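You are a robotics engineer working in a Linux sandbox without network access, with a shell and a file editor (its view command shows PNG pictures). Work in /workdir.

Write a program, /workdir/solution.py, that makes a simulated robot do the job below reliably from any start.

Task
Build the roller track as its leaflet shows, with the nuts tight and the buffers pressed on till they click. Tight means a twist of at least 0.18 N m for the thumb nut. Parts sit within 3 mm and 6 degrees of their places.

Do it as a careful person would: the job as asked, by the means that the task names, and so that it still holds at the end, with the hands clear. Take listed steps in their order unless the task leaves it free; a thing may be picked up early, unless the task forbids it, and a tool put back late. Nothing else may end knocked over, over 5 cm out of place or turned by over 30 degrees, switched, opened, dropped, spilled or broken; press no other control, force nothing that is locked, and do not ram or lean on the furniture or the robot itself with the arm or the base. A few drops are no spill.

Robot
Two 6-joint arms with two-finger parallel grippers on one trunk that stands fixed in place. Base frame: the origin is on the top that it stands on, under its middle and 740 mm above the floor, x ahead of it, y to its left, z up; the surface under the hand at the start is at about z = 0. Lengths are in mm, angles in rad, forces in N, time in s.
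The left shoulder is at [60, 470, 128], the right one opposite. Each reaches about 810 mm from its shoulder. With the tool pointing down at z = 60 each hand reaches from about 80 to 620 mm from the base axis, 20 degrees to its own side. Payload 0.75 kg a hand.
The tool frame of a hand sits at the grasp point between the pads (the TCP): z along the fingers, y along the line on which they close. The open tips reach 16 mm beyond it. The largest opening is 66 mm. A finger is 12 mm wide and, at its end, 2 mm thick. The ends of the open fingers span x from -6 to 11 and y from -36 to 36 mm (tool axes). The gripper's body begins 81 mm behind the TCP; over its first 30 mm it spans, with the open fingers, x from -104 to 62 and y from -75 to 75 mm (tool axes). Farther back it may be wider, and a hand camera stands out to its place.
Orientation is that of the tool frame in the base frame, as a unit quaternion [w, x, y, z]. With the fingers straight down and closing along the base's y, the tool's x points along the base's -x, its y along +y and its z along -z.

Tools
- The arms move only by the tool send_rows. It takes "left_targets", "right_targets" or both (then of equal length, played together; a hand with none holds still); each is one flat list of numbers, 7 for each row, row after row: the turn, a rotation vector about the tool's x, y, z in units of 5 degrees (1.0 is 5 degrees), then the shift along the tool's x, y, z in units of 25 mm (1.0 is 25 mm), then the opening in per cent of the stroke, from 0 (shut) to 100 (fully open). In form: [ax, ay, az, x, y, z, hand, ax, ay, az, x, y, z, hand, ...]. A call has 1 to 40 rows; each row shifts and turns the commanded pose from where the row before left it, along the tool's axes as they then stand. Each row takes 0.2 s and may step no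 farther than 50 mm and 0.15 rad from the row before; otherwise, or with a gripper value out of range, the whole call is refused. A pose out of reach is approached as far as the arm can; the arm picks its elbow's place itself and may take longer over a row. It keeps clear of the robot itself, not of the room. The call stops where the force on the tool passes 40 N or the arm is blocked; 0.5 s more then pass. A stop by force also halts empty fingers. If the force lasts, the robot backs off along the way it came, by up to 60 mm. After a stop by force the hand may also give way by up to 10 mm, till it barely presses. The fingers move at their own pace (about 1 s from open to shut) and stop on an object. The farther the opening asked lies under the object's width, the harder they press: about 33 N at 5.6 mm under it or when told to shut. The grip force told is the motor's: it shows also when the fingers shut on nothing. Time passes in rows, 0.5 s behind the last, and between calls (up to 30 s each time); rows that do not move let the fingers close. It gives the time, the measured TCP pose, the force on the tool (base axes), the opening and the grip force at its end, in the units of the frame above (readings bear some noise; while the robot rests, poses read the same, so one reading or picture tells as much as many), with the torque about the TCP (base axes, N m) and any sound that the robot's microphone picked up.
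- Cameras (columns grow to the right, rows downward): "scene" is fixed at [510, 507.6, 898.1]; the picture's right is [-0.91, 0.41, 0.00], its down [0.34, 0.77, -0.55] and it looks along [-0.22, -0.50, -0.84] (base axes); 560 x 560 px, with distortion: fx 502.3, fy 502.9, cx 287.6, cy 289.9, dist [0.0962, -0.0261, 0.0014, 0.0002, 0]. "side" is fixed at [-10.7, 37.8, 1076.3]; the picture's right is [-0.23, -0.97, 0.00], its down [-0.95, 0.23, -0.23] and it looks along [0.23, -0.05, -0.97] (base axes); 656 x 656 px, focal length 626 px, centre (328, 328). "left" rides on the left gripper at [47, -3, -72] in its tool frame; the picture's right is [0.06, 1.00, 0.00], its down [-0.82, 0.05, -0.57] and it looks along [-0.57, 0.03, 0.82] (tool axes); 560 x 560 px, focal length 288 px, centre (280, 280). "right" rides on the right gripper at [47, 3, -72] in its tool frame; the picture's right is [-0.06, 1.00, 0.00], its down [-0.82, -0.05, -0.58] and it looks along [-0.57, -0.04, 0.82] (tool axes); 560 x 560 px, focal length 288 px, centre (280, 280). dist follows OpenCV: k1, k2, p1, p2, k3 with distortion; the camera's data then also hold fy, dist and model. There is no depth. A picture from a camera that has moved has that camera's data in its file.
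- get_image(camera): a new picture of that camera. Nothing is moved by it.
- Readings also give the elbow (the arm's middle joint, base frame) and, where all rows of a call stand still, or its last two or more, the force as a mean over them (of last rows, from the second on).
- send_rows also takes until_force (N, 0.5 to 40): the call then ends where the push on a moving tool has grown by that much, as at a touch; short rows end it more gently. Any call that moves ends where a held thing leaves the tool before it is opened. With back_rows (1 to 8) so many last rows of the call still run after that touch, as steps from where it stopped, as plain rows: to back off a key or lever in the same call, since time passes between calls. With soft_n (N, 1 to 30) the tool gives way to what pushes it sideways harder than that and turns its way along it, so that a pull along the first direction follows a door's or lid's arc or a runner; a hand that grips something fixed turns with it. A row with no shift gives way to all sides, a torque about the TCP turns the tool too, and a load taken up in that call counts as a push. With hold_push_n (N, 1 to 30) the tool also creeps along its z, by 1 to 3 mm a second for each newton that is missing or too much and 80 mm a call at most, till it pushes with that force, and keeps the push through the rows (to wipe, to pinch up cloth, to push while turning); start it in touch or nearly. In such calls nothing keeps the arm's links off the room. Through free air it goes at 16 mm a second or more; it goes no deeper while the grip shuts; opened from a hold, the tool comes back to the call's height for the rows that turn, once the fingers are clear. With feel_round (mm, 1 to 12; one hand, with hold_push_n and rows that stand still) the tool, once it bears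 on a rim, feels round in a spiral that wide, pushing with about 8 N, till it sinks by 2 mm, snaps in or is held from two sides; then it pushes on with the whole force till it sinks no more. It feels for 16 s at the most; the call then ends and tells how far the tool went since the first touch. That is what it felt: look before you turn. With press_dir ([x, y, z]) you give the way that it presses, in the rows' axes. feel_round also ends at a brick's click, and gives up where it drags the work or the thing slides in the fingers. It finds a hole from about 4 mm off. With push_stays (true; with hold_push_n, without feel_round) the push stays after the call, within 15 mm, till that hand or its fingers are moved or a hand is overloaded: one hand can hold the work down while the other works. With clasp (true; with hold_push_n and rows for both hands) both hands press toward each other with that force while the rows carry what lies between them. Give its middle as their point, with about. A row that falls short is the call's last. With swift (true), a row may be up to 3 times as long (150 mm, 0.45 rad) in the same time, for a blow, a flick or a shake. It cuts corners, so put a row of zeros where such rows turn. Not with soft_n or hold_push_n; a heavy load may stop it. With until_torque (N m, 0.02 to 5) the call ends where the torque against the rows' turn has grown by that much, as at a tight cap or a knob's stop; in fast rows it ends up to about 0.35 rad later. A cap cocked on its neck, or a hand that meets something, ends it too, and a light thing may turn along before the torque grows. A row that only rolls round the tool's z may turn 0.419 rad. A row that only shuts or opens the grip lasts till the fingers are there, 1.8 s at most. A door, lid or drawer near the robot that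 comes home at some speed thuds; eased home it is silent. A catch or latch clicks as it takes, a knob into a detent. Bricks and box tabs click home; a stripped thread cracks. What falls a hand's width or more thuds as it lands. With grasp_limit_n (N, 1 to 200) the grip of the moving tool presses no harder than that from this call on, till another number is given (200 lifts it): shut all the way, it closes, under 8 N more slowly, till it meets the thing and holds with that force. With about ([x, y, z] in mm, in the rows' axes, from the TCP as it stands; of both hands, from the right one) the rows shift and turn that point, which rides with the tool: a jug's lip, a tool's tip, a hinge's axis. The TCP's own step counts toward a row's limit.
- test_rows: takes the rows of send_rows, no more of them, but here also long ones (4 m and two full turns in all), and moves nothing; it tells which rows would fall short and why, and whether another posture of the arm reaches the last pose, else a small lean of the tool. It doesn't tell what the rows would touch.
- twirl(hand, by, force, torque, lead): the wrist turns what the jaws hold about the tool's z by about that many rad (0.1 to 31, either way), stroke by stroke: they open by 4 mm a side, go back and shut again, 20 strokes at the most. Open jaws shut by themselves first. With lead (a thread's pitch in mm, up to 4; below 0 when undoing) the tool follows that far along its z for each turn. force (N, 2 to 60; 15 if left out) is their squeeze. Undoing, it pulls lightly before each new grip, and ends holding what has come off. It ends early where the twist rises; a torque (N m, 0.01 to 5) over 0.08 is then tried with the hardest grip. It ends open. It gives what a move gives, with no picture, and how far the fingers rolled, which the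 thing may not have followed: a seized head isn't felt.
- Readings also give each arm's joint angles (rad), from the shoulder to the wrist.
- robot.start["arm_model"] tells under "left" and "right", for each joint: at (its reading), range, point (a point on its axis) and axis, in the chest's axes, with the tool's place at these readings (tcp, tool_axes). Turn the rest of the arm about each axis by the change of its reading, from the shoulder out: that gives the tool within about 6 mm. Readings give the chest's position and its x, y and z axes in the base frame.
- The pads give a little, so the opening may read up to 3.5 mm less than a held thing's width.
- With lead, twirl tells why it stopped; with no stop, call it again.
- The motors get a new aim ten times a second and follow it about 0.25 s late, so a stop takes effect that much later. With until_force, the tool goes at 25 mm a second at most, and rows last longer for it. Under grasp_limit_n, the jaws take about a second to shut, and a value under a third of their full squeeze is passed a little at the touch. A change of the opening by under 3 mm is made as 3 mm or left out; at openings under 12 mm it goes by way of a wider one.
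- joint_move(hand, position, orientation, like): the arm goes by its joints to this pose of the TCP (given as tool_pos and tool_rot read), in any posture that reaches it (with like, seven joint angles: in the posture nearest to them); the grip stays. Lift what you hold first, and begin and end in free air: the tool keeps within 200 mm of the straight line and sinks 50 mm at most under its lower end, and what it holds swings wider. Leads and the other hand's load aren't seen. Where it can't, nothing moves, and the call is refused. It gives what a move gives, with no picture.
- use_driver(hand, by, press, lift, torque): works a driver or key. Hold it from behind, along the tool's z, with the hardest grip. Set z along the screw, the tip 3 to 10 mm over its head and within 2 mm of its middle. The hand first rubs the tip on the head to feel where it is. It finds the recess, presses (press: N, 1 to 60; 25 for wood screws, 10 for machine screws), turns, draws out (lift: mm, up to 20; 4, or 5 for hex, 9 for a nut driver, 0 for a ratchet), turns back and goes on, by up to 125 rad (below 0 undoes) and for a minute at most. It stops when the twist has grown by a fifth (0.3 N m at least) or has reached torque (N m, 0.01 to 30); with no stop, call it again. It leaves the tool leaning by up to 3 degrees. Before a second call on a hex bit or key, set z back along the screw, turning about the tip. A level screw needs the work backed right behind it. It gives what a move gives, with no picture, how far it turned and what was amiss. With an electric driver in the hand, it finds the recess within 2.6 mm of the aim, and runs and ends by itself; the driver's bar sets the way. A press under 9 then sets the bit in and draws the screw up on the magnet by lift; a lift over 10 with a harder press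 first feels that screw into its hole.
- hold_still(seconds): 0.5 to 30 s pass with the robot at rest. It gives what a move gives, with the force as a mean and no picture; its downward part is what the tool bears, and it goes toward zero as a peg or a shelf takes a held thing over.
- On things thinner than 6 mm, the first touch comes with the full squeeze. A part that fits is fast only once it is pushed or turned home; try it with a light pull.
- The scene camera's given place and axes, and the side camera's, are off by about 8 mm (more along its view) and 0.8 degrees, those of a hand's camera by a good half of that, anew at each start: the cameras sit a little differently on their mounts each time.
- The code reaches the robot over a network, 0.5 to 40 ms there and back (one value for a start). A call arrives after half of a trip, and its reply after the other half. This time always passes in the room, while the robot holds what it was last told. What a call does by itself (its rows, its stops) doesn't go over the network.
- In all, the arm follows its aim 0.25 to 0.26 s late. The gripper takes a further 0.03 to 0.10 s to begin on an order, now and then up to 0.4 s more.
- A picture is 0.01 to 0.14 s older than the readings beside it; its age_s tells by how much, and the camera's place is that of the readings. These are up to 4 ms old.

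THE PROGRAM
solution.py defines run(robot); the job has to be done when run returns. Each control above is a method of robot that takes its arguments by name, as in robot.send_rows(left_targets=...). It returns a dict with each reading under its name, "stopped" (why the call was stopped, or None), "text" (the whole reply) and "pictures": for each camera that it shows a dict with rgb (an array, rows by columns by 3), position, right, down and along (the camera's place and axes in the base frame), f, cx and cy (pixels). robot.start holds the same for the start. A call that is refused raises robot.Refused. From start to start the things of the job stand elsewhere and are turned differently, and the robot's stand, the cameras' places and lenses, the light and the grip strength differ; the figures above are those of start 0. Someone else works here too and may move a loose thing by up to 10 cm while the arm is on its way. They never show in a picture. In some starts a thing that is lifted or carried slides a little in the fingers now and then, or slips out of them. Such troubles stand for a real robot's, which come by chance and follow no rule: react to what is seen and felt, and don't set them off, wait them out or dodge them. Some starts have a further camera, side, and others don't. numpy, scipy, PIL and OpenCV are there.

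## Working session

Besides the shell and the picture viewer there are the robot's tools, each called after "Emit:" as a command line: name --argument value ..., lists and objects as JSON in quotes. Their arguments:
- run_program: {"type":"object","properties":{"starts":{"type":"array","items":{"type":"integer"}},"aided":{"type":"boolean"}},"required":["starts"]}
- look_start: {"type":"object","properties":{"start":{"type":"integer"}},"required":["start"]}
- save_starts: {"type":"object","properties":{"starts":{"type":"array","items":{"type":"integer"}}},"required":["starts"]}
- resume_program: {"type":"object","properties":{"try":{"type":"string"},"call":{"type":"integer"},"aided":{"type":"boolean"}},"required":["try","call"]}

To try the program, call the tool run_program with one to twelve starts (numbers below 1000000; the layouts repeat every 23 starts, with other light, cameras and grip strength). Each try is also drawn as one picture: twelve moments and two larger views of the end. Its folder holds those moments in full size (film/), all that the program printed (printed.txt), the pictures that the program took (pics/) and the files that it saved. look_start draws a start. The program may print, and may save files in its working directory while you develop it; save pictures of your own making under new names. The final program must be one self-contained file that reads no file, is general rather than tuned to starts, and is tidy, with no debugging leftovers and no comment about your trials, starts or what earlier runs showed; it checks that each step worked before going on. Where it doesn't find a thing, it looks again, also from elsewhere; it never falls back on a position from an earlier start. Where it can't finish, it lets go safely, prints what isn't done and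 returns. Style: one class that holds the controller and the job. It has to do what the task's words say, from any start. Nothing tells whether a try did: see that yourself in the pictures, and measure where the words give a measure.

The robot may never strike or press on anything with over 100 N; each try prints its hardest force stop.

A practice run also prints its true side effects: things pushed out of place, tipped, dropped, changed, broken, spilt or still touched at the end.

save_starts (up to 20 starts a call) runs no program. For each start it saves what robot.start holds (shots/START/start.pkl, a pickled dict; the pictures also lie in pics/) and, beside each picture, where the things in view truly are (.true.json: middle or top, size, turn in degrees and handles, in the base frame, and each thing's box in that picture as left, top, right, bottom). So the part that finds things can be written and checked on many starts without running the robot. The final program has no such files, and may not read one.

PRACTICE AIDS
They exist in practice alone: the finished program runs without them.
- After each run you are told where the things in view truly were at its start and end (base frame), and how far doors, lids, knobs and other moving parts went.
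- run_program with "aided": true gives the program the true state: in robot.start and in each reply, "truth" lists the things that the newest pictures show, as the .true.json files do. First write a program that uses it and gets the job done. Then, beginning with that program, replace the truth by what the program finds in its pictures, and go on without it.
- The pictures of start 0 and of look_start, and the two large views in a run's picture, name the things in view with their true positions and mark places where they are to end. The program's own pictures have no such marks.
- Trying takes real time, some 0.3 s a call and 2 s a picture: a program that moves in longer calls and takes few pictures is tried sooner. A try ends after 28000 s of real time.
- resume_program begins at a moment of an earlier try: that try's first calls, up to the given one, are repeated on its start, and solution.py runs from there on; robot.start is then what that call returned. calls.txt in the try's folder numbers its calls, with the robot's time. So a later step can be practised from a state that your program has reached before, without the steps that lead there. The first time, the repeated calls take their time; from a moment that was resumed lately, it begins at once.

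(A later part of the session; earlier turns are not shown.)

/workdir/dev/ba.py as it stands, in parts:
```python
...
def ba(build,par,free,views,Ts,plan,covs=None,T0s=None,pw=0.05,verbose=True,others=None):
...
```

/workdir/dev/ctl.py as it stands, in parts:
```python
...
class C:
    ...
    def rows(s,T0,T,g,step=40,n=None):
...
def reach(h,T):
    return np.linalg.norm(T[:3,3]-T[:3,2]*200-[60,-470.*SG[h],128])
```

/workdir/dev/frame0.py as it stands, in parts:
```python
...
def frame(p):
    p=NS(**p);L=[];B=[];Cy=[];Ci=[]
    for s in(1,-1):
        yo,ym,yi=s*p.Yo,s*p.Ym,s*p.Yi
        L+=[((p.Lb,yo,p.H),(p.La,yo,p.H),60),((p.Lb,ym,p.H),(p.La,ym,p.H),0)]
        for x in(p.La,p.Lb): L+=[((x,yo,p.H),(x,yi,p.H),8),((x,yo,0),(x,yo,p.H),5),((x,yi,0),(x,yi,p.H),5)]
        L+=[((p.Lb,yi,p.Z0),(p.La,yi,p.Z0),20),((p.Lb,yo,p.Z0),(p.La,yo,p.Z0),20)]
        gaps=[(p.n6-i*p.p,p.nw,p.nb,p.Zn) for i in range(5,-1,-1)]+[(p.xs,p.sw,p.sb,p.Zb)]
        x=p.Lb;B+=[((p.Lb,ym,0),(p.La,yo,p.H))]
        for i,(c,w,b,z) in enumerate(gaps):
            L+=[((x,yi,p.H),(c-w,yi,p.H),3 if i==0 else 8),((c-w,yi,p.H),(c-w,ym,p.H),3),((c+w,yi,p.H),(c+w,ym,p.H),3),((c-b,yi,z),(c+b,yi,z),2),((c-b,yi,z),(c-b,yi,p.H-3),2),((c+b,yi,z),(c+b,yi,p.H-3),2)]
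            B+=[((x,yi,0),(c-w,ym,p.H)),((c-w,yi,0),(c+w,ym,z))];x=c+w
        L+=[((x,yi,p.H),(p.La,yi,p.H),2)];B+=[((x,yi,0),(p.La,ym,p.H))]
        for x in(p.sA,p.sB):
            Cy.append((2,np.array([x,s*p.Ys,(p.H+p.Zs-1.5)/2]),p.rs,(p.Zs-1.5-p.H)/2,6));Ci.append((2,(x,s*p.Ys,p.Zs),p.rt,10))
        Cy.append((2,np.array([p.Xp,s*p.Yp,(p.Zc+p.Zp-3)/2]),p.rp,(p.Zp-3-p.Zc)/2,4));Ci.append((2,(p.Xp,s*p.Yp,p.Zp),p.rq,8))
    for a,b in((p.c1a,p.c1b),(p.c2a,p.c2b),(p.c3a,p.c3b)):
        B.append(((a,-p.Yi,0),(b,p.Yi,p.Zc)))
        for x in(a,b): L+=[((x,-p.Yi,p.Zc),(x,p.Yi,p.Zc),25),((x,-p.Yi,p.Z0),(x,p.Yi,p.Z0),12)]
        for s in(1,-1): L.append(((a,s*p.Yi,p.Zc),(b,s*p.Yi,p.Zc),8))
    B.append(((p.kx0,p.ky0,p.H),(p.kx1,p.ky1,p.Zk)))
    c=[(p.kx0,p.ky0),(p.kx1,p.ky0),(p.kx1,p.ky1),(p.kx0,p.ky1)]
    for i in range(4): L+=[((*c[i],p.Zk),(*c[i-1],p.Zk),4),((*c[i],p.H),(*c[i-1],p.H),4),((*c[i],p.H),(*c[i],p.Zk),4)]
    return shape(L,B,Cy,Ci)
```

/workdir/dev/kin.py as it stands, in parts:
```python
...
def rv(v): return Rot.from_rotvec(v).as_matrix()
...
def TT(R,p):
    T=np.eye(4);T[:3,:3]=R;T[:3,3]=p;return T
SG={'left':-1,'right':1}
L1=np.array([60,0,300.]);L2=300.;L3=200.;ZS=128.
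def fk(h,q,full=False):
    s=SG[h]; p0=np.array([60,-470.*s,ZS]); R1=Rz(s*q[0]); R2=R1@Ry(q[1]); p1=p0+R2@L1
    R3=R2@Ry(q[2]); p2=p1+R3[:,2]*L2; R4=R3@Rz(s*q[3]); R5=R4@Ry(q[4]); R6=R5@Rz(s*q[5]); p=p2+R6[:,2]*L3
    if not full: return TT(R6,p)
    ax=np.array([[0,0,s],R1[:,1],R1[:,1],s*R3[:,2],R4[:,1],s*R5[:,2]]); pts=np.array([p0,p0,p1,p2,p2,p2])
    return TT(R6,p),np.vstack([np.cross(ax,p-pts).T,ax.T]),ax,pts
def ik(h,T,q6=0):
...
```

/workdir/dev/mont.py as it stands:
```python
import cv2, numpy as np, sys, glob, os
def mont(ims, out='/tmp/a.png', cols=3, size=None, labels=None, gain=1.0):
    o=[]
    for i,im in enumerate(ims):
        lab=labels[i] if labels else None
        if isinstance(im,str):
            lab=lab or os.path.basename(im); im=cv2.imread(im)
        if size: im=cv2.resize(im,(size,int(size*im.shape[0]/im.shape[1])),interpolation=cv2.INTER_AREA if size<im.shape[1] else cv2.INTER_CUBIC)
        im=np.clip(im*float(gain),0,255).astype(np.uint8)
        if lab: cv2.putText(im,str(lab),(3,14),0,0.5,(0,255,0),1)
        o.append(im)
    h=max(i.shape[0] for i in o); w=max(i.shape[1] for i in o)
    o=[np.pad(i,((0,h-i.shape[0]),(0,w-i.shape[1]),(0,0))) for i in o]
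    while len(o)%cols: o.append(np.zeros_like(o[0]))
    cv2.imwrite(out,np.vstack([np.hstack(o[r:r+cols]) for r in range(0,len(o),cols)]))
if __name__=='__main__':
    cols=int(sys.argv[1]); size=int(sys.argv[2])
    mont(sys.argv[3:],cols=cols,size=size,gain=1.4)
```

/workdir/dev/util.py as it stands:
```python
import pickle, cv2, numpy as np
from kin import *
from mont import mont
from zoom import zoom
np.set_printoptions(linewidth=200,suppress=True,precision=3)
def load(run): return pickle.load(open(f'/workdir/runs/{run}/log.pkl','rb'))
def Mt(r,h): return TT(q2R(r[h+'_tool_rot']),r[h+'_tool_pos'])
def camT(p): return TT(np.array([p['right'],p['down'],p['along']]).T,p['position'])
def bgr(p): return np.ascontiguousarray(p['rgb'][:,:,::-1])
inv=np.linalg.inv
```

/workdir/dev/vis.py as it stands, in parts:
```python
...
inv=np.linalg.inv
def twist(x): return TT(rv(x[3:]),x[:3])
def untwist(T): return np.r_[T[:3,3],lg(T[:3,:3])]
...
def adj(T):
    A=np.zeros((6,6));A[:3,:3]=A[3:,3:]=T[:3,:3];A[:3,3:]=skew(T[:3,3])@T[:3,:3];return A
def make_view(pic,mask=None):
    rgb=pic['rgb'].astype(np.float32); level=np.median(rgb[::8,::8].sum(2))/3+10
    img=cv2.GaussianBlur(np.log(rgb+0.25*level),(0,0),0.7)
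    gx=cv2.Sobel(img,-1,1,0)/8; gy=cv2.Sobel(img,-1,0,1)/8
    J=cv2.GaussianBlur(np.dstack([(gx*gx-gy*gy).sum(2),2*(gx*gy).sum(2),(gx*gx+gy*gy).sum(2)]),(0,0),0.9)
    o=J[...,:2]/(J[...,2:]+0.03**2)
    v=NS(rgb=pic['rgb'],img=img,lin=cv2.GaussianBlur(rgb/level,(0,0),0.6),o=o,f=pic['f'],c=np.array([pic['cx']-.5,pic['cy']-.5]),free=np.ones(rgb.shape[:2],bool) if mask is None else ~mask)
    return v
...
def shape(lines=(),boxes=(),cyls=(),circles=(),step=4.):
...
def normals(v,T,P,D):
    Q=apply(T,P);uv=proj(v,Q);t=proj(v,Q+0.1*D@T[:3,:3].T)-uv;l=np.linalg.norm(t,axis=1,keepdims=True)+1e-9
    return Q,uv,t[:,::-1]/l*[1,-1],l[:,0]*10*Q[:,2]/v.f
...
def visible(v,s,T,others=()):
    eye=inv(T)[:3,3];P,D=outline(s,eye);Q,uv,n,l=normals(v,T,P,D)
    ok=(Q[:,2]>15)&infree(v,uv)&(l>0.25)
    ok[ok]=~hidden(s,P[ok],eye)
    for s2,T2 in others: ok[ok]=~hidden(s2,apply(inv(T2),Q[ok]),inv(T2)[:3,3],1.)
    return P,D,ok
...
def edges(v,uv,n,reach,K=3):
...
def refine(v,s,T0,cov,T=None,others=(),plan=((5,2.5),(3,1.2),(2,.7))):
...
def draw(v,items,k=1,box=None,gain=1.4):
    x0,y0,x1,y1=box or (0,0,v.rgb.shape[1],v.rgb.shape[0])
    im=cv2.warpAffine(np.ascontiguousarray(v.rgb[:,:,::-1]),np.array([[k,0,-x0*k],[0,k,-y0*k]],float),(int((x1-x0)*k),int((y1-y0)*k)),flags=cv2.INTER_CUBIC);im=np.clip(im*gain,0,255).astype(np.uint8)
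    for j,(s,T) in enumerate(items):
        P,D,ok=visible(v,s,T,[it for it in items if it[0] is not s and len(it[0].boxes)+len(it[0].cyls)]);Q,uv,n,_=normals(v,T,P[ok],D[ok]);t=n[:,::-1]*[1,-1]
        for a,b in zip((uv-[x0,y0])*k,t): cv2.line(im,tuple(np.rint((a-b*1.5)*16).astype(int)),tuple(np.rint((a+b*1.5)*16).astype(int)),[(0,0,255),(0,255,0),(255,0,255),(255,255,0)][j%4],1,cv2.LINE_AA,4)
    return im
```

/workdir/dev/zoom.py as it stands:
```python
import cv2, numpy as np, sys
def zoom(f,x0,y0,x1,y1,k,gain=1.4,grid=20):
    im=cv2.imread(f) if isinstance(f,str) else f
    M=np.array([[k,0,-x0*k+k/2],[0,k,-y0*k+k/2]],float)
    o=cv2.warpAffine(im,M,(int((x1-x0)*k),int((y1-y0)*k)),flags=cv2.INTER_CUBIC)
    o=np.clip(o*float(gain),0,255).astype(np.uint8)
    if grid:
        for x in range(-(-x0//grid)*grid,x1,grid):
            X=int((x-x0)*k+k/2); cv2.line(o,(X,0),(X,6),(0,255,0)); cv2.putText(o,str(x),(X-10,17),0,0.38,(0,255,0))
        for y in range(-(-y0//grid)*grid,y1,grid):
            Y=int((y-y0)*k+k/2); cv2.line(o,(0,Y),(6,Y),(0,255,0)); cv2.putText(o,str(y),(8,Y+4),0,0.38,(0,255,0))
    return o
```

View /tmp/a.png

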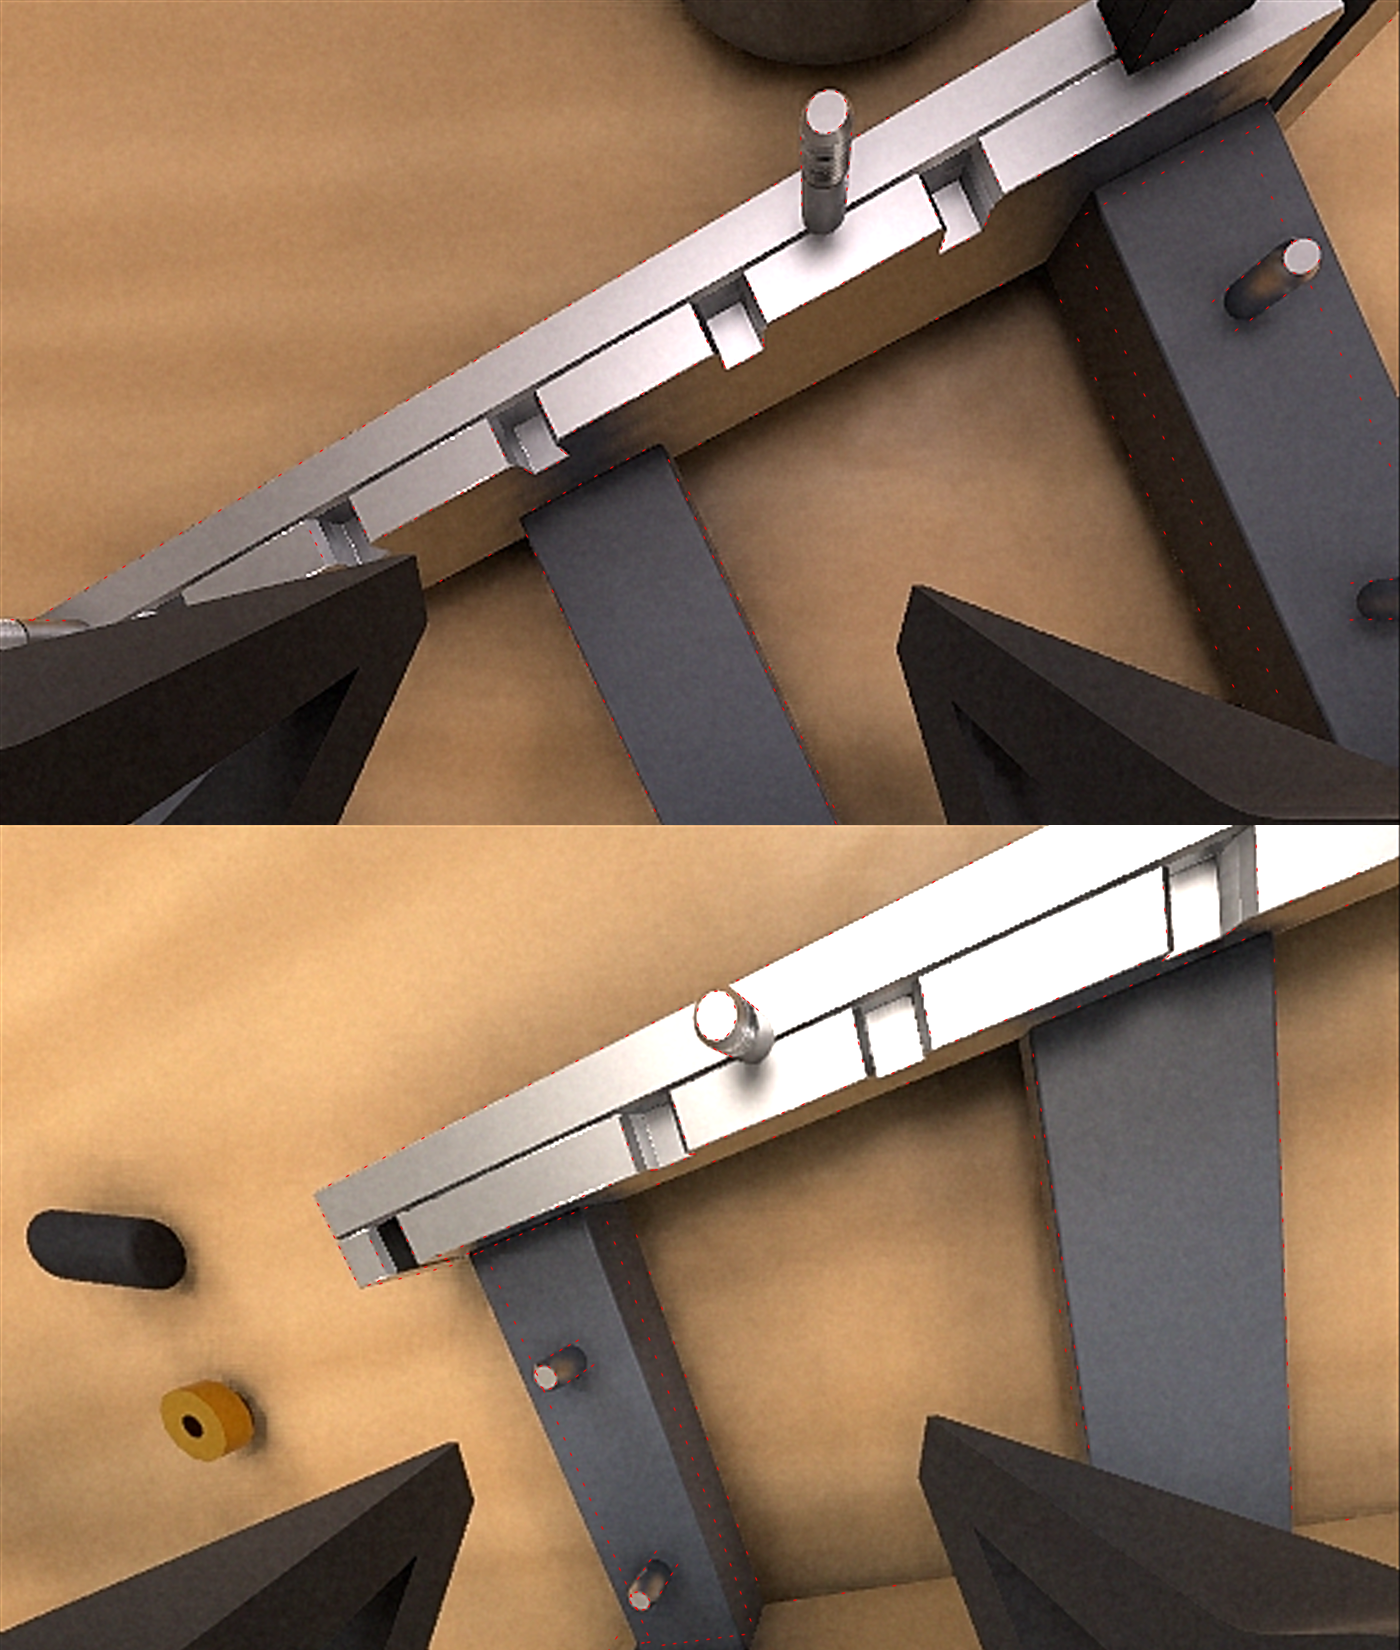

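```bash
cd /workdir/dev; python3 - <<'E'
import re
s=open('frame0.py').read()
s=s.replace("Cy.append((2,np.array([x,s*p.Ys,(p.H+p.Zs-1.5)/2]),p.rs,(p.Zs-1.5-p.H)/2,6));","Cy.append((2,np.array([x,s*p.Ys,(60+p.Zs-1.5)/2]),p.rs,(p.Zs-1.5-60)/2,4));Cy.append((2,np.array([x,s*p.Ys,(p.H+58)/2]),p.rl,(58-p.H)/2,4));")
s=s.replace("(p.Zc+p.Zp-3)/2]),p.rp,(p.Zp-3-p.Zc)/2","(p.Ze+p.Zp-2)/2]),p.rp,(p.Zp-2-p.Ze)/2")
s=s.replace("    for a,b in((p.c1a,p.c1b),(p.c2a,p.c2b),(p.c3a,p.c3b)):\n","    for a,b,p.Zc in((p.c1a,p.c1b,p.Ze),(p.c2a,p.c2b,p.Zc),(p.c3a,p.c3b,p.Zc)):\n")
open('frame0.py','w').write(s)
E
cat > t2.py <<'E'
from util import *
from frame0 import *
from ba import ba
out=pickle.load(open('fit1.pkl','rb'))
par=pickle.load(open('par1.pkl','rb'));par.update(Ze=27,rl=3.5,c1a=148.5,c1b=114.6)
for k in('f','cx','cy'):par.pop(k)
V=[];Ts=[];S=frame(par)
for st in (0,5,10):
  l=load(f'005_start{st}')
  for h in SG:
    E=[e for e in l if e['tag']=='frame' and e['h']==h]
    for e,o in list(zip(E,out[st,h]))[::2]:
        v=make_view(e['pic'],o['mask']);v.img=None;V.append(v);Ts.append(refine(v,S,o['T'],np.eye(6)*100,plan=((7,3),(5,2),(3,1))).T)
free=[k for k in par if k not in('La','Lb','Z0')]
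par,Ts=ba(frame,par,free,V,Ts,[(5,2),(4,1.5),(3,1),(3,.8),(3,.7),(2,.6),(2,.6)],verbose=True)
pickle.dump(par,open('par2.pkl','wb'));S=frame(par);del V
for st in (0,5,10):
  l=load(f'005_start{st}')
  for h in SG:
    E=[e for e in l if e['tag']=='frame' and e['h']==h]
    for e,o in zip(E,out[st,h]):
        v=make_view(e['pic'],o['mask']);r=refine(v,S,o['T'],np.eye(6)*100,plan=((7,3),(5,2),(3,1),(2,.6),(2,.6)));o.update(T=r.T,info=r.info,score=r.score,M=Mt(e['rep'],h),C=camT(e['pic']),cmd=e['cmd'][h],q=np.delete(e['rep'][h+'_joint angles'],2),mask=None)
    print(st,h,np.array([o['score'] for o in out[st,h]]).round(2).min())
pickle.dump(out,open('fit2.pkl','wb'))
E
python3 t2.py
cat > an2.py <<'E'
from util import *
from vis import *
import kin
from scipy.optimize import least_squares
kin.L1=np.array([59.5,0,300]);kin.L3=199.7
out=pickle.load(open('fit2.pkl','rb'))
XN={'left':TT(rv(np.radians([-28.09,-26.47,83.59])),[48.17,-3.03,-71.5]),'right':TT(rv(np.radians([-26.87,-28.55,90.15])),[46.55,4.07,-71.41])}
def grav(h,q):
    T,J,ax,pts=fk(h,q,True);c=[(pts[1]+pts[2])/2,(pts[2]+pts[3])/2,pts[3]+T[:3,2]*80];m=[0.8,0.8,0.8]
    first=[0,0,1,2,2,2]
    return np.array([sum(m[i]*np.cross((c[i]-pts[j])/1000,[0,0,-9.81])@ax[j] for i in range(first[j],3)) for j in range(6)])
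for (st,h),O in out.items():
    for o in O: o['qq']=ik(h,o['C']@inv(XN[h]));o['g']=grav(h,o['qq']);o['lag']=ik(h,o['cmd'])-o['qq']
    for mode in ('off','off+grav','off+grav+lag','off+grav+lag+gain'):
        def res(x):
            F=O[0]['F']@twist(x[:6]*[1,1,1,.01,.01,.01]);X=XN[h]@twist(x[6:12]*[1,1,1,.01,.01,.01]);r=[]
            for o in O:
                q=o['qq']+x[12:18]*.01
                if 'grav' in mode: q=q+x[18:24]*.01*o['g']
                if 'lag' in mode: q=q+x[24:30]*.01*np.tanh(o['lag']/0.004)
                if 'gain' in mode: q=q+x[30:36]*.01*(o['qq']-[0.8,0.2,1.4,0,1.4,0])
                Tt=fk(h,q);To=F@inv(o['T'])@inv(X);d=untwist(inv(Tt)@To);r.append(np.r_[d[:3],np.degrees(d[3:])*3])
            return np.r_[np.ravel(r),x*0.02]
        s=least_squares(res,np.zeros(36));r=s.fun[:-36].reshape(-1,6)/[1,1,1,3,3,3]
        print(st,h,mode,'rms',r.std(0).round(2))
        if mode=='off+grav+lag+gain' or mode=='off+grav': print('    F',s.x[:6].round(1),'X',s.x[6:12].round(1),'off',s.x[12:18].round(1),'grav',s.x[18:24].round(2),'lag',s.x[24:30].round(2),'gain',s.x[30:36].round(1))
E
python3 an2.py
```

```text
5 2 rms 1.106 hit 0.814 min 0.66
4 1.5 rms 0.799 hit 0.84 min 0.75
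3 1 rms 0.509 hit 0.862 min 0.77
3 0.8 rms 0.413 hit 0.866 min 0.77
3 0.7 rms 0.374 hit 0.866 min 0.77
2 0.6 rms 0.339 hit 0.874 min 0.78
2 0.6 rms 0.339 hit 0.874 min 0.78
{'La': 168.5, 'Lb': -168.5, 'Yo': 87.03, 'Ym': 76.0, 'Yi': 65.0, 'H': 46.73, 'sA': 63.57, 'sB': -120.56, 'Ys': 78.02, 'Zs': 72.88, 'rs': 3.93, 'rt': 2.97, 'Xp': 131.63, 'Yp': 31.99, 'Zp': 44.76, 'rp': 3.94, 'rq': 2.85, 'c1a': 148.49, 'c1b': 114.91, 'c2a': 16.3, 'c2b': -23.27, 'c3a': -123.83, 'c3b': -163.38, 'Zc': 16.44, 'n6': 86.6, 'p': 46.04, 'nw': 5.71, 'nb': 4.37, 'Zn': 36.13, 'xs': 154.69, 'sw': 4.69, 'sb': 3.24, 'Zb': 13.37, 'kx0': 117.51, 'kx1': 137.84, 'Zk': 68.48, 'ky0': 72.4, 'ky1': 85.78, 'Z0': 0.0, 'Ze': 28.26, 'rl': 3.8}
0 left 0.52
0 right 0.55
5 left 0.64
5 right 0.5
10 left 0.55
10 right 0.86
0 left off rms [0.44 0.5  0.26 0.06 0.1  0.05]
0 left off+grav rms [0.43 0.5  0.26 0.06 0.1  0.05]
    F [-0.3 -0.2  2.3  0.   0.4  0.3] X [-2.8  0.2 -6.5 -0.9  1.6 -3. ] off [ 0.4  0.3 -1.3 -0.4  0.2  4.8] grav [-0.    0.01  0.15  0.45 -0.22  0.  ] lag [0. 0. 0. 0. 0. 0.] gain [0. 0. 0. 0. 0. 0.]
0 left off+grav+lag rms [0.43 0.5  0.26 0.06 0.1  0.05]
0 left off+grav+lag+gain rms [0.42 0.49 0.26 0.05 0.1  0.04]
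    F [-0.8 -0.5  2.9  0.1  0.4  0.2] X [-2.8 -0.2 -5.8 -0.9  1.5 -3. ] off [ 0.3  1.6 -2.5 -0.4  0.5  4.7] grav [-0.   -0.27  0.52 -2.21 -0.23  0.  ] lag [ 0.01  0.    0.   -0.02 -0.   -0.  ] gain [ 0.4  1.5  0.  -1.5 -0.   0.1]
0 right off rms [0.3  0.8  0.46 0.4  0.07 0.27]
0 right off+grav rms [0.29 0.8  0.46 0.39 0.07 0.27]
    F [ 1.9 -0.3  2.  -0.7 -0.6  1.1] X [ -2.4   0.8 -10.7  -0.6  -1.2   1.9] off [ 1.4  0.9 -0.2 -3.8 -0.2  1.2] grav [-0.    0.03 -0.16 -0.18  0.07  0.  ] lag [0. 0. 0. 0. 0. 0.] gain [0. 0. 0. 0. 0. 0.]
0 right off+grav+lag rms [0.3  0.8  0.45 0.39 0.08 0.27]
0 right off+grav+lag+gain rms [0.3  0.81 0.43 0.38 0.08 0.26]
    F [ 1.5 -0.1  2.3 -0.6 -0.4  1.1] X [ -2.3   0.8 -10.7  -0.6  -1.3   2. ] off [ 1.4  3.  -1.  -3.8 -0.3  1. ] grav [ 0.   -0.36  0.07 -3.07  0.07  0.  ] lag [-0.02  0.07  0.01 -0.05 -0.01 -0.14] gain [ 0.   1.8  0.  -1.6  0.1  0. ]
5 left off rms [0.66 0.61 0.84 0.38 0.32 0.21]
5 left off+grav rms [0.66 0.62 0.85 0.39 0.31 0.2 ]
    F [ 6.1 -1.7 -6.9  0.7 -2.1 -0.6] X [ 5.  -0.4 -0.1  0.6 -0.1  0. ] off [ 3.7  2.2 -0.8 -9.9 -2.4 -2.3] grav [0.   0.02 0.26 0.82 0.12 0.  ] lag [0. 0. 0. 0. 0. 0.] gain [0. 0. 0. 0. 0. 0.]
5 left off+grav+lag rms [0.64 0.63 0.8  0.38 0.31 0.2 ]
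5 left off+grav+lag+gain rms [0.63 0.63 0.78 0.38 0.31 0.2 ]
    F [ 7.3 -1.8 -8.   0.6 -2.3 -0.7] X [ 4.9 -0.7  0.5  0.6 -0.1  0.1] off [ 3.6  3.   0.2 -9.9 -2.3 -2.3] grav [ 0.   -0.16  0.07 -3.56 -0.29  0.  ] lag [ 0.06 -0.12 -0.14  0.06 -0.05 -0.03] gain [ 0.3  1.2 -0.2 -2.7 -0.4  0. ]
5 right off rms [1.51 0.79 0.77 0.22 0.06 0.07]
5 right off+grav rms [1.46 0.79 0.85 0.21 0.07 0.06]
    F [ 0.8 -0.5  2.5  0.8 -0.6  0.1] X [ -0.4  -0.2 -10.    0.1  -2.9   3. ] off [-0.9  0.9 -3.1  1.7  0.7  3.7] grav [-0.    0.    0.84 -0.54 -0.7   0.  ] lag [0. 0. 0. 0. 0. 0.] gain [0. 0. 0. 0. 0. 0.]
5 right off+grav+lag rms [1.43 0.77 0.86 0.22 0.08 0.06]
5 right off+grav+lag+gain rms [1.38 0.8  0.83 0.22 0.09 0.04]
    F [ 0.1  0.1  2.6  0.7 -0.5  0.3] X [-0.4 -0.8 -9.   0.1 -3.   3. ] off [-1.1  1.2 -3.1  1.6  1.   3.7] grav [ 0.   -0.12  0.87  4.46  0.46 -0.  ] lag [-0.1   0.02  0.04 -0.04 -0.12  0.02] gain [0.8 0.9 0.1 2.9 0.6 0.1]
10 left off rms [0.5  0.28 0.24 0.07 0.15 0.06]
10 left off+grav rms [0.49 0.29 0.24 0.07 0.14 0.06]
    F [-3.6 -1.6 -1.2 -0.9  0.1  0.6] X [ 3.1  1.1 -3.9  0.9  0.7 -1.9] off [ 0.5  0.7  1.  -3.4  0.3  0.6] grav [-0.    0.   -0.01  1.08  0.32  0.  ] lag [0. 0. 0. 0. 0. 0.] gain [0. 0. 0. 0. 0. 0.]
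10 left off+grav+lag rms [0.49 0.28 0.24 0.07 0.14 0.06]
10 left off+grav+lag+gain rms [0.48 0.28 0.23 0.07 0.14 0.06]
    F [-4.3 -1.9  0.3 -0.7 -0.   0.5] X [ 3.   0.6 -3.2  0.9  0.7 -1.9] off [ 0.4 -0.2  1.4 -3.5  0.8  0.5] grav [-0.    0.06 -0.12  4.48  0.04  0.  ] lag [-0.01 -0.01 -0.02  0.   -0.03 -0.04] gain [ 0.6 -0.1 -0.1  2.1 -0.4  0.1]
10 right off rms [0.15 0.13 0.16 0.03 0.04 0.03]
10 right off+grav rms [0.15 0.13 0.16 0.03 0.04 0.03]
    F [ 1.5 -1.2  0.7 -0.3 -0.3 -1.2] X [ 1.2 -5.5 -7.9  0.  -1.6  2.6] off [-1.4  0.4  0.5  1.3  2.4  3.5] grav [-0.   -0.   -0.06 -0.08 -0.07  0.  ] lag [0. 0. 0. 0. 0. 0.] gain [0. 0. 0. 0. 0. 0.]
10 right off+grav+lag rms [0.15 0.13 0.15 0.03 0.04 0.03]
10 right off+grav+lag+gain rms [0.15 0.12 0.14 0.03 0.04 0.03]
    F [ 1.2 -1.   0.8 -0.2 -0.3 -1.2] X [ 1.2 -5.5 -7.8  0.  -1.6  2.6] off [-1.4  0.4  0.2  1.3  2.3  3.5] grav [-0.    0.    0.01  0.3   0.14  0.  ] lag [ 0.   -0.    0.01  0.    0.   -0.01] gain [-0.   0.1  0.2  0.3  0.2  0. ]
```

```bash
cd /workdir/dev; cat > an3.py <<'E'
from util import *
from frame0 import *
import kin
from scipy.optimize import least_squares
kin.L1=np.array([59.5,0,300]);kin.L3=199.7
out=pickle.load(open('fit2.pkl','rb'));o1=pickle.load(open('fit1.pkl','rb'));S=frame(pickle.load(open('par2.pkl','rb')))
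XN={'left':TT(rv(np.radians([-28.09,-26.47,83.59])),[48.17,-3.03,-71.5]),'right':TT(rv(np.radians([-26.87,-28.55,90.15])),[46.55,4.07,-71.41])}
def grav(h,q):
    T,J,ax,pts=fk(h,q,True);c=[(pts[1]+pts[2])/2,(pts[2]+pts[3])/2,pts[3]+T[:3,2]*80];m=[0.8,0.8,0.8]
    first=[0,0,1,2,2,2]
    return np.array([sum(m[i]*np.cross((c[i]-pts[j])/1000,[0,0,-9.81])@ax[j] for i in range(first[j],3)) for j in range(6)])
U=np.array([1,1,1,.01,.01,.01])
for (st,h),O in out.items():
    E=[e for e in load(f'005_start{st}') if e['tag']=='frame' and e['h']==h]
    for o in O: o['qq']=ik(h,o['C']@inv(XN[h]));o['g']=grav(h,o['qq']);o['lag']=ik(h,o['cmd'])-o['qq']
    def pred(x,o,mode):
        F=O[0]['F']@twist(x[:6]*U);X=twist(x[6:12]*U)@XN[h];q=o['qq']+x[12:18]*.01*[0,1,1,1,1,0]
        if 'grav' in mode: q=q+x[18:24]*.01*o['g']
        if 'lag' in mode: q=q+x[24:30]*.01*np.tanh(o['lag']/0.004)
        return inv(fk(h,q)@X)@F
    def res(x,mode):
        r=[]
        for o in O:
            d=untwist(inv(pred(x,o,mode))@o['T']);L=np.linalg.cholesky(inv(inv(o['info'])*4+adj(inv(o['T']))@np.diag([.1]*3+[.0005]*3)**2@adj(inv(o['T'])).T));r.append(L.T@d)
        return np.r_[np.ravel(r),x*0.02]
    s=least_squares(res,np.zeros(30),args=('',),loss='cauchy')
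    for e,o,oo in zip(E,O,o1[st,h]):
        v=make_view(e['pic'],oo['mask']);r=refine(v,S,pred(s.x,o,''),np.eye(6)*10,plan=((3,1),(2,.6),(2,.6)));o.update(T=r.T,info=r.info,score=r.score)
    print(st,h,min(o['score'] for o in O))
    for mode in ('','grav','grav lag'):
        s=least_squares(res,s.x,args=(mode,));r=np.array([untwist(pred(s.x,o,mode)@inv(o['T'])) for o in O])
        print('  ',mode,'chi',s.fun.std().round(2),'rms',(r.std(0)*[1,1,1,57,57,57]).round(2),'F',s.x[:6].round(1),'X',s.x[6:12].round(1),'off',s.x[13:17].round(1),'g',s.x[19:23].round(2),'lag',s.x[24:30].round(2))
pickle.dump(out,open('fit3.pkl','wb'))
E
python3 an3.py; python3 - <<'E'
from util import *
ims=[]
for h in SG:
    A=np.array([cv2.imread(f'../shots/{i}/pics/000_{h}.png').max(2) for i in range(23)])
    ims.append(cv2.cvtColor(((A<55).mean(0)*255).astype(np.uint8),cv2.COLOR_GRAY2BGR))
mont(ims,cols=2)
E
```

```text
0 left 0.7786628434800352
    chi 0.42 rms [0.3  0.35 0.16 0.07 0.05 0.03] F [-0.7  1.8  3.2  0.1  0.2  0.7] X [ 2.9 -1.8 -6.4  0.4 -1.  -8.1] off [ 0.3 -0.6 -0.4  0. ] g [0. 0. 0. 0.] lag [0. 0. 0. 0. 0. 0.]
   grav chi 0.42 rms [0.3  0.35 0.16 0.07 0.06 0.03] F [-0.7  1.8  3.1  0.1  0.2  0.7] X [ 2.9 -1.8 -6.5  0.4 -1.  -8.1] off [ 0.4 -0.3 -0.4  0. ] g [-0.01 -0.09 -0.06  0.  ] lag [0. 0. 0. 0. 0. 0.]
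   grav lag chi 0.41 rms [0.3  0.35 0.15 0.07 0.05 0.03] F [-0.7  1.9  2.8  0.1  0.2  0.7] X [ 2.9 -1.8 -6.4  0.4 -1.  -8.1] off [ 0.5 -0.4 -0.4  0. ] g [-0.01 -0.09 -0.01  0.04] lag [-0.    0.    0.01 -0.   -0.   -0.02]
0 right 0.8491328247908838
    chi 0.37 rms [0.21 0.23 0.17 0.04 0.04 0.02] F [ 3.6  7.1  4.5 -0.3  0.1 -0.6] X [ 5.3 -2.6 -8.7 -0.  -0.7  3.8] off [ 0.4 -0.8 -3.9 -0.3] g [0. 0. 0. 0.] lag [0. 0. 0. 0. 0. 0.]
   grav chi 0.36 rms [0.2  0.23 0.16 0.05 0.04 0.02] F [ 3.4  7.3  5.2 -0.2  0.2 -0.6] X [ 5.3 -2.6 -8.8 -0.  -0.7  3.8] off [ 0.4 -0.7 -3.9 -0.2] g [-0.   -0.04 -0.17  0.13] lag [0. 0. 0. 0. 0. 0.]
   grav lag chi 0.35 rms [0.18 0.23 0.16 0.05 0.04 0.02] F [ 3.6  7.1  4.7 -0.2  0.1 -0.6] X [ 5.3 -2.6 -8.7 -0.  -0.7  3.8] off [ 0.4 -0.5 -3.9 -0.2] g [-0.   -0.12 -0.06  0.23] lag [ 0.01  0.01  0.01  0.02 -0.    0.02]
5 left 0.8389267908117469
    chi 0.6 rms [0.25 0.22 0.15 0.05 0.05 0.04] F [  1.1 -22.2   4.8   0.4   0.1   3.3] X [ 1.2  4.8 -0.3  0.2  0.4  2. ] off [  0.4  -0.1 -10.4  -2.1] g [0. 0. 0. 0.] lag [0. 0. 0. 0. 0. 0.]
   grav chi 0.57 rms [0.23 0.21 0.14 0.05 0.04 0.04] F [  1.  -22.1   7.3   0.4   0.5   3.3] X [ 1.3  4.8 -0.6  0.2  0.3  2. ] off [ -0.2   0.5 -10.4  -2.1] g [ 0.02 -0.17 -0.24  0.05] lag [0. 0. 0. 0. 0. 0.]
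   grav lag chi 0.54 rms [0.23 0.19 0.15 0.05 0.05 0.04] F [  1.  -22.2   6.7   0.4   0.4   3.3] X [ 1.2  4.8 -0.6  0.2  0.3  2.1] off [ -0.2   0.4 -10.4  -2.1] g [ 0.03 -0.12 -0.19  0.02] lag [ 0.01 -0.01  0.01  0.02 -0.02 -0.03]
5 right 0.8282747939845485
    chi 0.46 rms [0.19 0.22 0.18 0.05 0.04 0.03] F [ 3.4  4.1 -0.2  1.4 -0.3  0.7] X [ 7.2 -1.9 -8.8  0.5  0.1  8.2] off [1.4 0.2 1.8 0.5] g [0. 0. 0. 0.] lag [0. 0. 0. 0. 0. 0.]
   grav chi 0.44 rms [0.19 0.22 0.17 0.05 0.04 0.03] F [ 3.6  3.8  0.5  1.2 -0.4  0.7] X [ 7.2 -1.8 -8.8  0.5  0.1  8.1] off [1.3 0.1 1.8 0.6] g [-0.    0.02 -0.14  0.16] lag [0. 0. 0. 0. 0. 0.]
   grav lag chi 0.43 rms [0.19 0.22 0.18 0.05 0.04 0.03] F [ 3.7  3.8  0.9  1.2 -0.4  0.8] X [ 7.2 -1.9 -8.8  0.5  0.1  8.2] off [1.2 0.1 1.8 0.6] g [-0.   -0.   -0.18  0.15] lag [ 0.01  0.01  0.   -0.02 -0.    0.02]
10 left 0.8314161982919683
    chi 0.49 rms [0.24 0.26 0.16 0.06 0.05 0.03] F [-3.7  1.3  2.7 -0.5 -0.5  1. ] X [ 2.5  3.2 -4.8  0.5  0.8 -2.4] off [ 0.   1.2 -3.6  0. ] g [0. 0. 0. 0.] lag [0. 0. 0. 0. 0. 0.]
   grav chi 0.47 rms [0.26 0.27 0.15 0.06 0.05 0.03] F [-3.5  1.5  2.9 -0.5 -0.4  1. ] X [ 2.5  3.2 -5.2  0.5  0.8 -2.4] off [ 0.2  0.8 -3.6 -0. ] g [-0.02  0.11 -0.28 -0.36] lag [0. 0. 0. 0. 0. 0.]
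   grav lag chi 0.46 rms [0.26 0.27 0.15 0.06 0.05 0.03] F [-3.4  1.5  3.1 -0.5 -0.5  1. ] X [ 2.5  3.2 -5.3  0.5  0.8 -2.4] off [ 0.2  0.9 -3.6 -0. ] g [-0.02  0.08 -0.33 -0.33] lag [ 0.   -0.01 -0.01 -0.01  0.    0.  ]
10 right 0.8619805051084732
    chi 0.43 rms [0.18 0.23 0.15 0.04 0.04 0.02] F [-1.6 -8.4  1.5 -0.2 -0.3  0.3] X [ 9.   0.7 -3.1 -0.1  0.1  6.5] off [0.1 0.3 1.3 2.4] g [0. 0. 0. 0.] lag [0. 0. 0. 0. 0. 0.]
   grav chi 0.42 rms [0.18 0.22 0.15 0.04 0.04 0.02] F [-1.7 -8.3  2.8 -0.2 -0.1  0.3] X [ 9.1  0.7 -3.5 -0.1  0.   6.5] off [0.  0.7 1.3 2.4] g [-0.   -0.1  -0.27 -0.18] lag [0. 0. 0. 0. 0. 0.]
   grav lag chi 0.41 rms [0.18 0.22 0.15 0.04 0.04 0.02] F [-1.7 -8.4  2.7 -0.2 -0.1  0.3] X [ 9.1  0.7 -3.5 -0.1  0.   6.5] off [0.  0.5 1.3 2.4] g [ 0.   -0.06 -0.27 -0.25] lag [ 0.   -0.01  0.    0.04 -0.01 -0.01]
```

View /tmp/a.png

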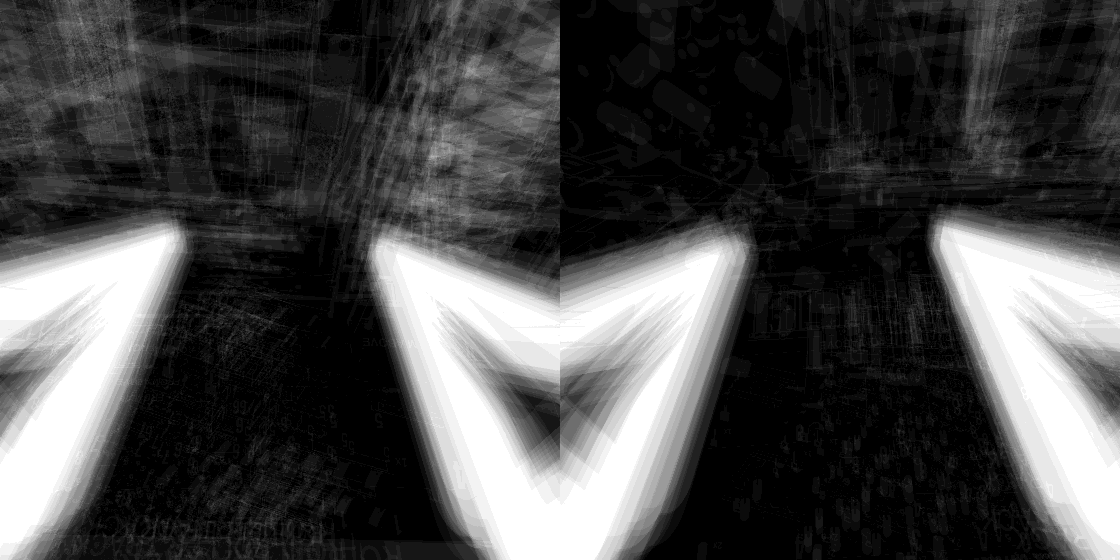

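```bash
cd /workdir/dev
cat > fing0.py <<'E'
from util import *
from vis import *
from ba import ba
XN={'left':TT(rv(np.radians([-28.09,-26.47,83.59])),[48.17,-3.03,-71.5]),'right':TT(rv(np.radians([-26.87,-28.55,90.15])),[46.55,4.07,-71.41])}
HE={(0,'left'):[2.9,-1.8,-6.4,.4,-1,-8.1],(0,'right'):[5.3,-2.6,-8.7,0,-.7,3.8],(5,'left'):[1.2,4.8,-.3,.2,.4,2],(5,'right'):[7.2,-1.9,-8.8,.5,.1,8.2],(10,'left'):[2.5,3.2,-4.8,.5,.8,-2.4],(10,'right'):[9,.7,-3.1,-.1,.1,6.5]}
XH={}
for k,x in HE.items():
    X=twist(np.array(x)*[1,1,1,.01,.01,.01])@XN[k[1]];XH[k]=twist([0,0,0,0,0,-x[5]*.01])@X;print(k,XH[k][:3,3])
X=XH[0,'right']
def tri(a,b):
    A=[];B=[]
    for uv,w in((a,66),(b,33)):
        d=X[:3,:3]@np.r_[(np.array(uv)-279.5)/288.3,1];d/=np.linalg.norm(d);M=np.eye(3)-np.outer(d,d);A.append(M);B.append(M@(X[:3,3]+[0,w/2,0]))
    return np.linalg.lstsq(np.vstack(A),np.hstack(B),rcond=None)[0]
for n,a,b in[('A',(193,231),(238.5,228)),('B',(199,253),(241.5,251)),('C',(179,273),(229,270)),('D',(107,490),(183,488)),('E',(82,308),(166,303)),('F',(85,359),(170,356)),('G',(131,485),(198,483))]: print(n,tri(a,b))
E
python3 fing0.py
```

```text
(0, 'left') [ 51.906  -4.276 -77.436]
(0, 'right') [ 52.246   1.261 -79.783]
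(5, 'left') [ 49.181   1.891 -71.997]
(5, 'right') [ 53.513   1.946 -80.226]
(10, 'left') [ 50.015   0.581 -76.7  ]
(10, 'right') [ 55.503   4.115 -74.562]
A [ 8.176  0.472 14.844]
B [-2.17  -0.068 16.699]
C [ 1.275 -1.695 -1.716]
D [-18.059  -6.926 -55.682]
E [ 17.779  -6.032 -37.544]
F [ 10.096  -5.482 -43.769]
G [-27.017  -6.66  -51.664]
```

```bash
cd /workdir/dev; cat >> fing0.py <<'E'
FP=dict(ax=8.2,ay=0.3,az=14.8,bx=-2.2,by=0,bz=16.7,gx=-27,gy=6.7,kx=22,ky=24,ex=17.8,ey=6)
def fingers(p,w):
    p=NS(**p);L=[]
    for s in(1,-1):
        f=lambda x,y,z:np.array((x,s*(w/2+y),z))
        A,B=f(p.ax,p.ay,p.az),f(p.bx,p.by,p.bz);G=f(p.gx,p.gy,-51.7);A2=f(p.a2x,p.a2y,14.8);K=f(p.kx,p.ky,-37)
        L+=[(A,B,8),(B,G,40),(A2+(K-A2)*.03,A2+(K-A2)*(0.9 if w>45 else .7),30)]
    return shape(L)
FP.update(a2x=8.2,a2y=2)
if __name__=='__main__':
    def tri2(pts):
        A=[]
        for (a,b),w in pts:
            d=[X[:3,:3]@np.r_[(np.array(uv)-279.5)/288.3,1] for uv in(a,b)];n=np.cross(*d);n/=np.linalg.norm(n);A.append((n,n@(X[:3,3]+[0,w/2,0])))
        for z in(14.8,-37): print(z,np.linalg.solve([a[:2] for a,b in A],[b-a[2]*z for a,b in A]))
    tri2([(((190,231),(10,302)),66),(((236,228),(83,298)),33)])
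    V=[];Ts=[];W=[];keys=[]
    for st in (0,5,10):
        l=load(f'005_start{st}')
        for h in SG:
            for e in [e for e in l if e['tag']=='finger' and e['h']==h][:4]:
                V.append(make_view(e['pic']));W.append(e['rep'][h+'_grip_width']);keys.append((st,h))
    pickle.dump((V,W,keys),open('/tmp/fv.pkl','wb'))
E
python3 fing0.py | tail -2
```

```text
14.8 [ 7.645 -2.14 ]
-37 [ 15.167 -32.765]
```

```bash
cd /workdir/dev; cat > fing1.py <<'E'
from fing0 import *
V,W,keys=pickle.load(open('/tmp/fv.pkl','rb'))
par=dict(FP);par.update(a2x=7.6,a2y=2.1,kx=15.2,ky=32.8);free=[k for k in par if k not in('az',)]
K=sorted(set(keys));Ts={}
for k in K:
    best=None
    for roll in np.arange(-.06,.061,.01):
        T=inv(XH[k])@twist([0,0,0,0,0,roll]);r=refine(V[keys.index(k)],fingers(par,66),T,np.diag([.5,.5,.5,.003,.003,.01])**2,plan=((6,3),(4,2),(3,1)))
        if best is None or r.score>best.score: best=r
    Ts[k]=best.T;print(k,best.score,untwist(XH[k]@best.T))
for prior in(1,.01):
  Wp=np.diag([1/.3**2]*3+[1/.001**2]*2+[1e-3])*prior
  for reach,sg in[(5,2),(4,1.5),(3,1),(2,.6),(2,.5),(2,.5)]:
    n=len(free);rows=[]
    for v,w,k in zip(V,W,keys):
        T=Ts[k];S=fingers(par,w);P,D,ok=visible(v,S,T);Q,uv,nn,_=normals(v,T,P[ok],D[ok]);off,ww=edges(v,uv,nn,reach);J=jac(v,T,P[ok],Q,nn)
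        G=np.zeros((len(J),n+6*len(K)));G[:,n+6*K.index(k):][:,:6]=J
        for i,f in enumerate(free): G[:,i]=(J[:,:3]*(fingers({**par,f:par[f]+.05},w).P-P)[ok]).sum(1)/.05
        rows.append((off,ww,G))
    off,ww,G=[np.vstack(a) for a in zip(*rows)];x=np.zeros(G.shape[1])
    for it in range(6):
        r=off-(G@x)[:,None];kk=ww*np.exp(-r*r/2/sg**2);kk/=kk.sum(1,keepdims=True)+.25
        H=(G.T*kk.sum(1))@G+np.eye(len(x))*.01;g=G.T@(kk*off).sum(1)
        for i,k in enumerate(K): s=slice(n+6*i,n+6*i+6);H[s,s]+=Wp;g[s]-=Wp@untwist(XH[k]@Ts[k])
        x=np.linalg.solve(H,g)
    for f,d in zip(free,x): par[f]+=d
    for i,k in enumerate(K): Ts[k]=Ts[k]@twist(x[n+6*i:n+6*i+6])
  print(np.sqrt((kk*r*r).sum()/kk.sum()),(ww*np.exp(-r*r/2)).max(1).mean(),{k:round(float(v),2) for k,v in par.items()})
  for k in K: X=inv(Ts[k]);print(k,untwist(XH[k]@Ts[k])*[1,1,1,57,57,57],X[:3,3],np.degrees(lg(X[:3,:3])))
  if prior==1: pickle.dump((par,Ts),open('fing.pkl','wb'))
mont([draw(V[i],[(fingers(par,W[i]),Ts[keys[i]])],2,(60,200,500,520),2) for i in(4,6)],cols=2)
E
python3 fing1.py | tail -20
```

```text
(0, 'left') 0.9282061102384775 [ 1.014 -0.043  0.237 -0.    -0.003  0.004]
(0, 'right') 0.9678342250917747 [ 0.935  0.139  0.672 -0.    -0.003 -0.011]
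(5, 'left') 0.9389222048822422 [ 0.785  0.017  0.994  0.003 -0.003  0.005]
(5, 'right') 0.9589687840073475 [ 0.895 -0.038  0.311 -0.    -0.002 -0.009]
(10, 'left') 0.9510222295538061 [ 0.842  0.017  0.622  0.003 -0.004  0.   ]
(10, 'right') 0.9485463981032026 [ 0.871  0.022  0.129 -0.    -0.001 -0.001]
0.20983458134138533 0.9103108072166881 {'ax': 25.31, 'ay': 0.02, 'az': 14.8, 'bx': -1.43, 'by': -0.1, 'bz': 15.97, 'gx': -26.14, 'gy': 6.82, 'kx': 19.03, 'ky': 24.84, 'ex': 17.8, 'ey': 6.0, 'a2x': 8.54, 'a2y': 2.26}
(0, 'left') [ 0.142  0.003 -0.331  0.07  -0.005  0.425] [ 51.725  -4.759 -77.103] [-28.437 -26.911  83.022]
(0, 'right') [ 0.012  0.145  0.13  -0.039 -0.005 -0.695] [ 52.208   1.808 -79.916] [-27.034 -29.091  90.743]
(5, 'left') [-0.156 -0.012  0.509  0.081  0.016  0.251] [ 49.364   1.582 -72.495] [-27.945 -26.251  83.376]
(5, 'right') [-0.015 -0.058 -0.118 -0.045 -0.004 -0.599] [ 53.498   2.63  -80.11 ] [-26.463 -28.949  90.631]
(10, 'left') [-0.044  0.01  -0.102  0.07   0.008 -0.046] [ 50.069   0.517 -76.591] [-27.574 -26.273  83.656]
(10, 'right') [ 0.063 -0.002 -0.038 -0.046 -0.01  -0.142] [ 55.416   4.314 -74.53 ] [-26.795 -28.533  90.301]
0.20392427036427377 0.9077216500168471 {'ax': 26.27, 'ay': -0.22, 'az': 14.8, 'bx': -1.53, 'by': -0.07, 'bz': 14.72, 'gx': -25.86, 'gy': 6.74, 'kx': 18.86, 'ky': 24.36, 'ex': 17.8, 'ey': 6.0, 'a2x': 8.32, 'a2y': 1.97}
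(0, 'left') [ 0.17  -0.01   0.516  0.168 -0.004  0.484] [ 51.691  -4.936 -77.942] [-28.526 -26.823  82.995]
(0, 'right') [ 0.002  0.152  1.061 -0.102 -0.045 -0.733] [ 52.161   1.924 -80.883] [-26.947 -29.12   90.766]
(5, 'left') [-0.164 -0.017  1.455  0.189  0.008  0.328] [ 49.364   1.381 -73.45 ] [-28.039 -26.144  83.335]
(5, 'right') [-0.002 -0.054  0.762 -0.115 -0.018 -0.65 ] [ 53.462   2.773 -81.   ] [-26.389 -29.008  90.659]
(10, 'left') [-0.026  0.009  0.777  0.16   0.009  0.02 ] [ 50.053   0.338 -77.47 ] [-27.659 -26.19   83.619]
(10, 'right') [ 0.073 -0.003  0.834 -0.111 -0.041 -0.206] [ 55.36    4.465 -75.427] [-26.708 -28.58   90.347]
```

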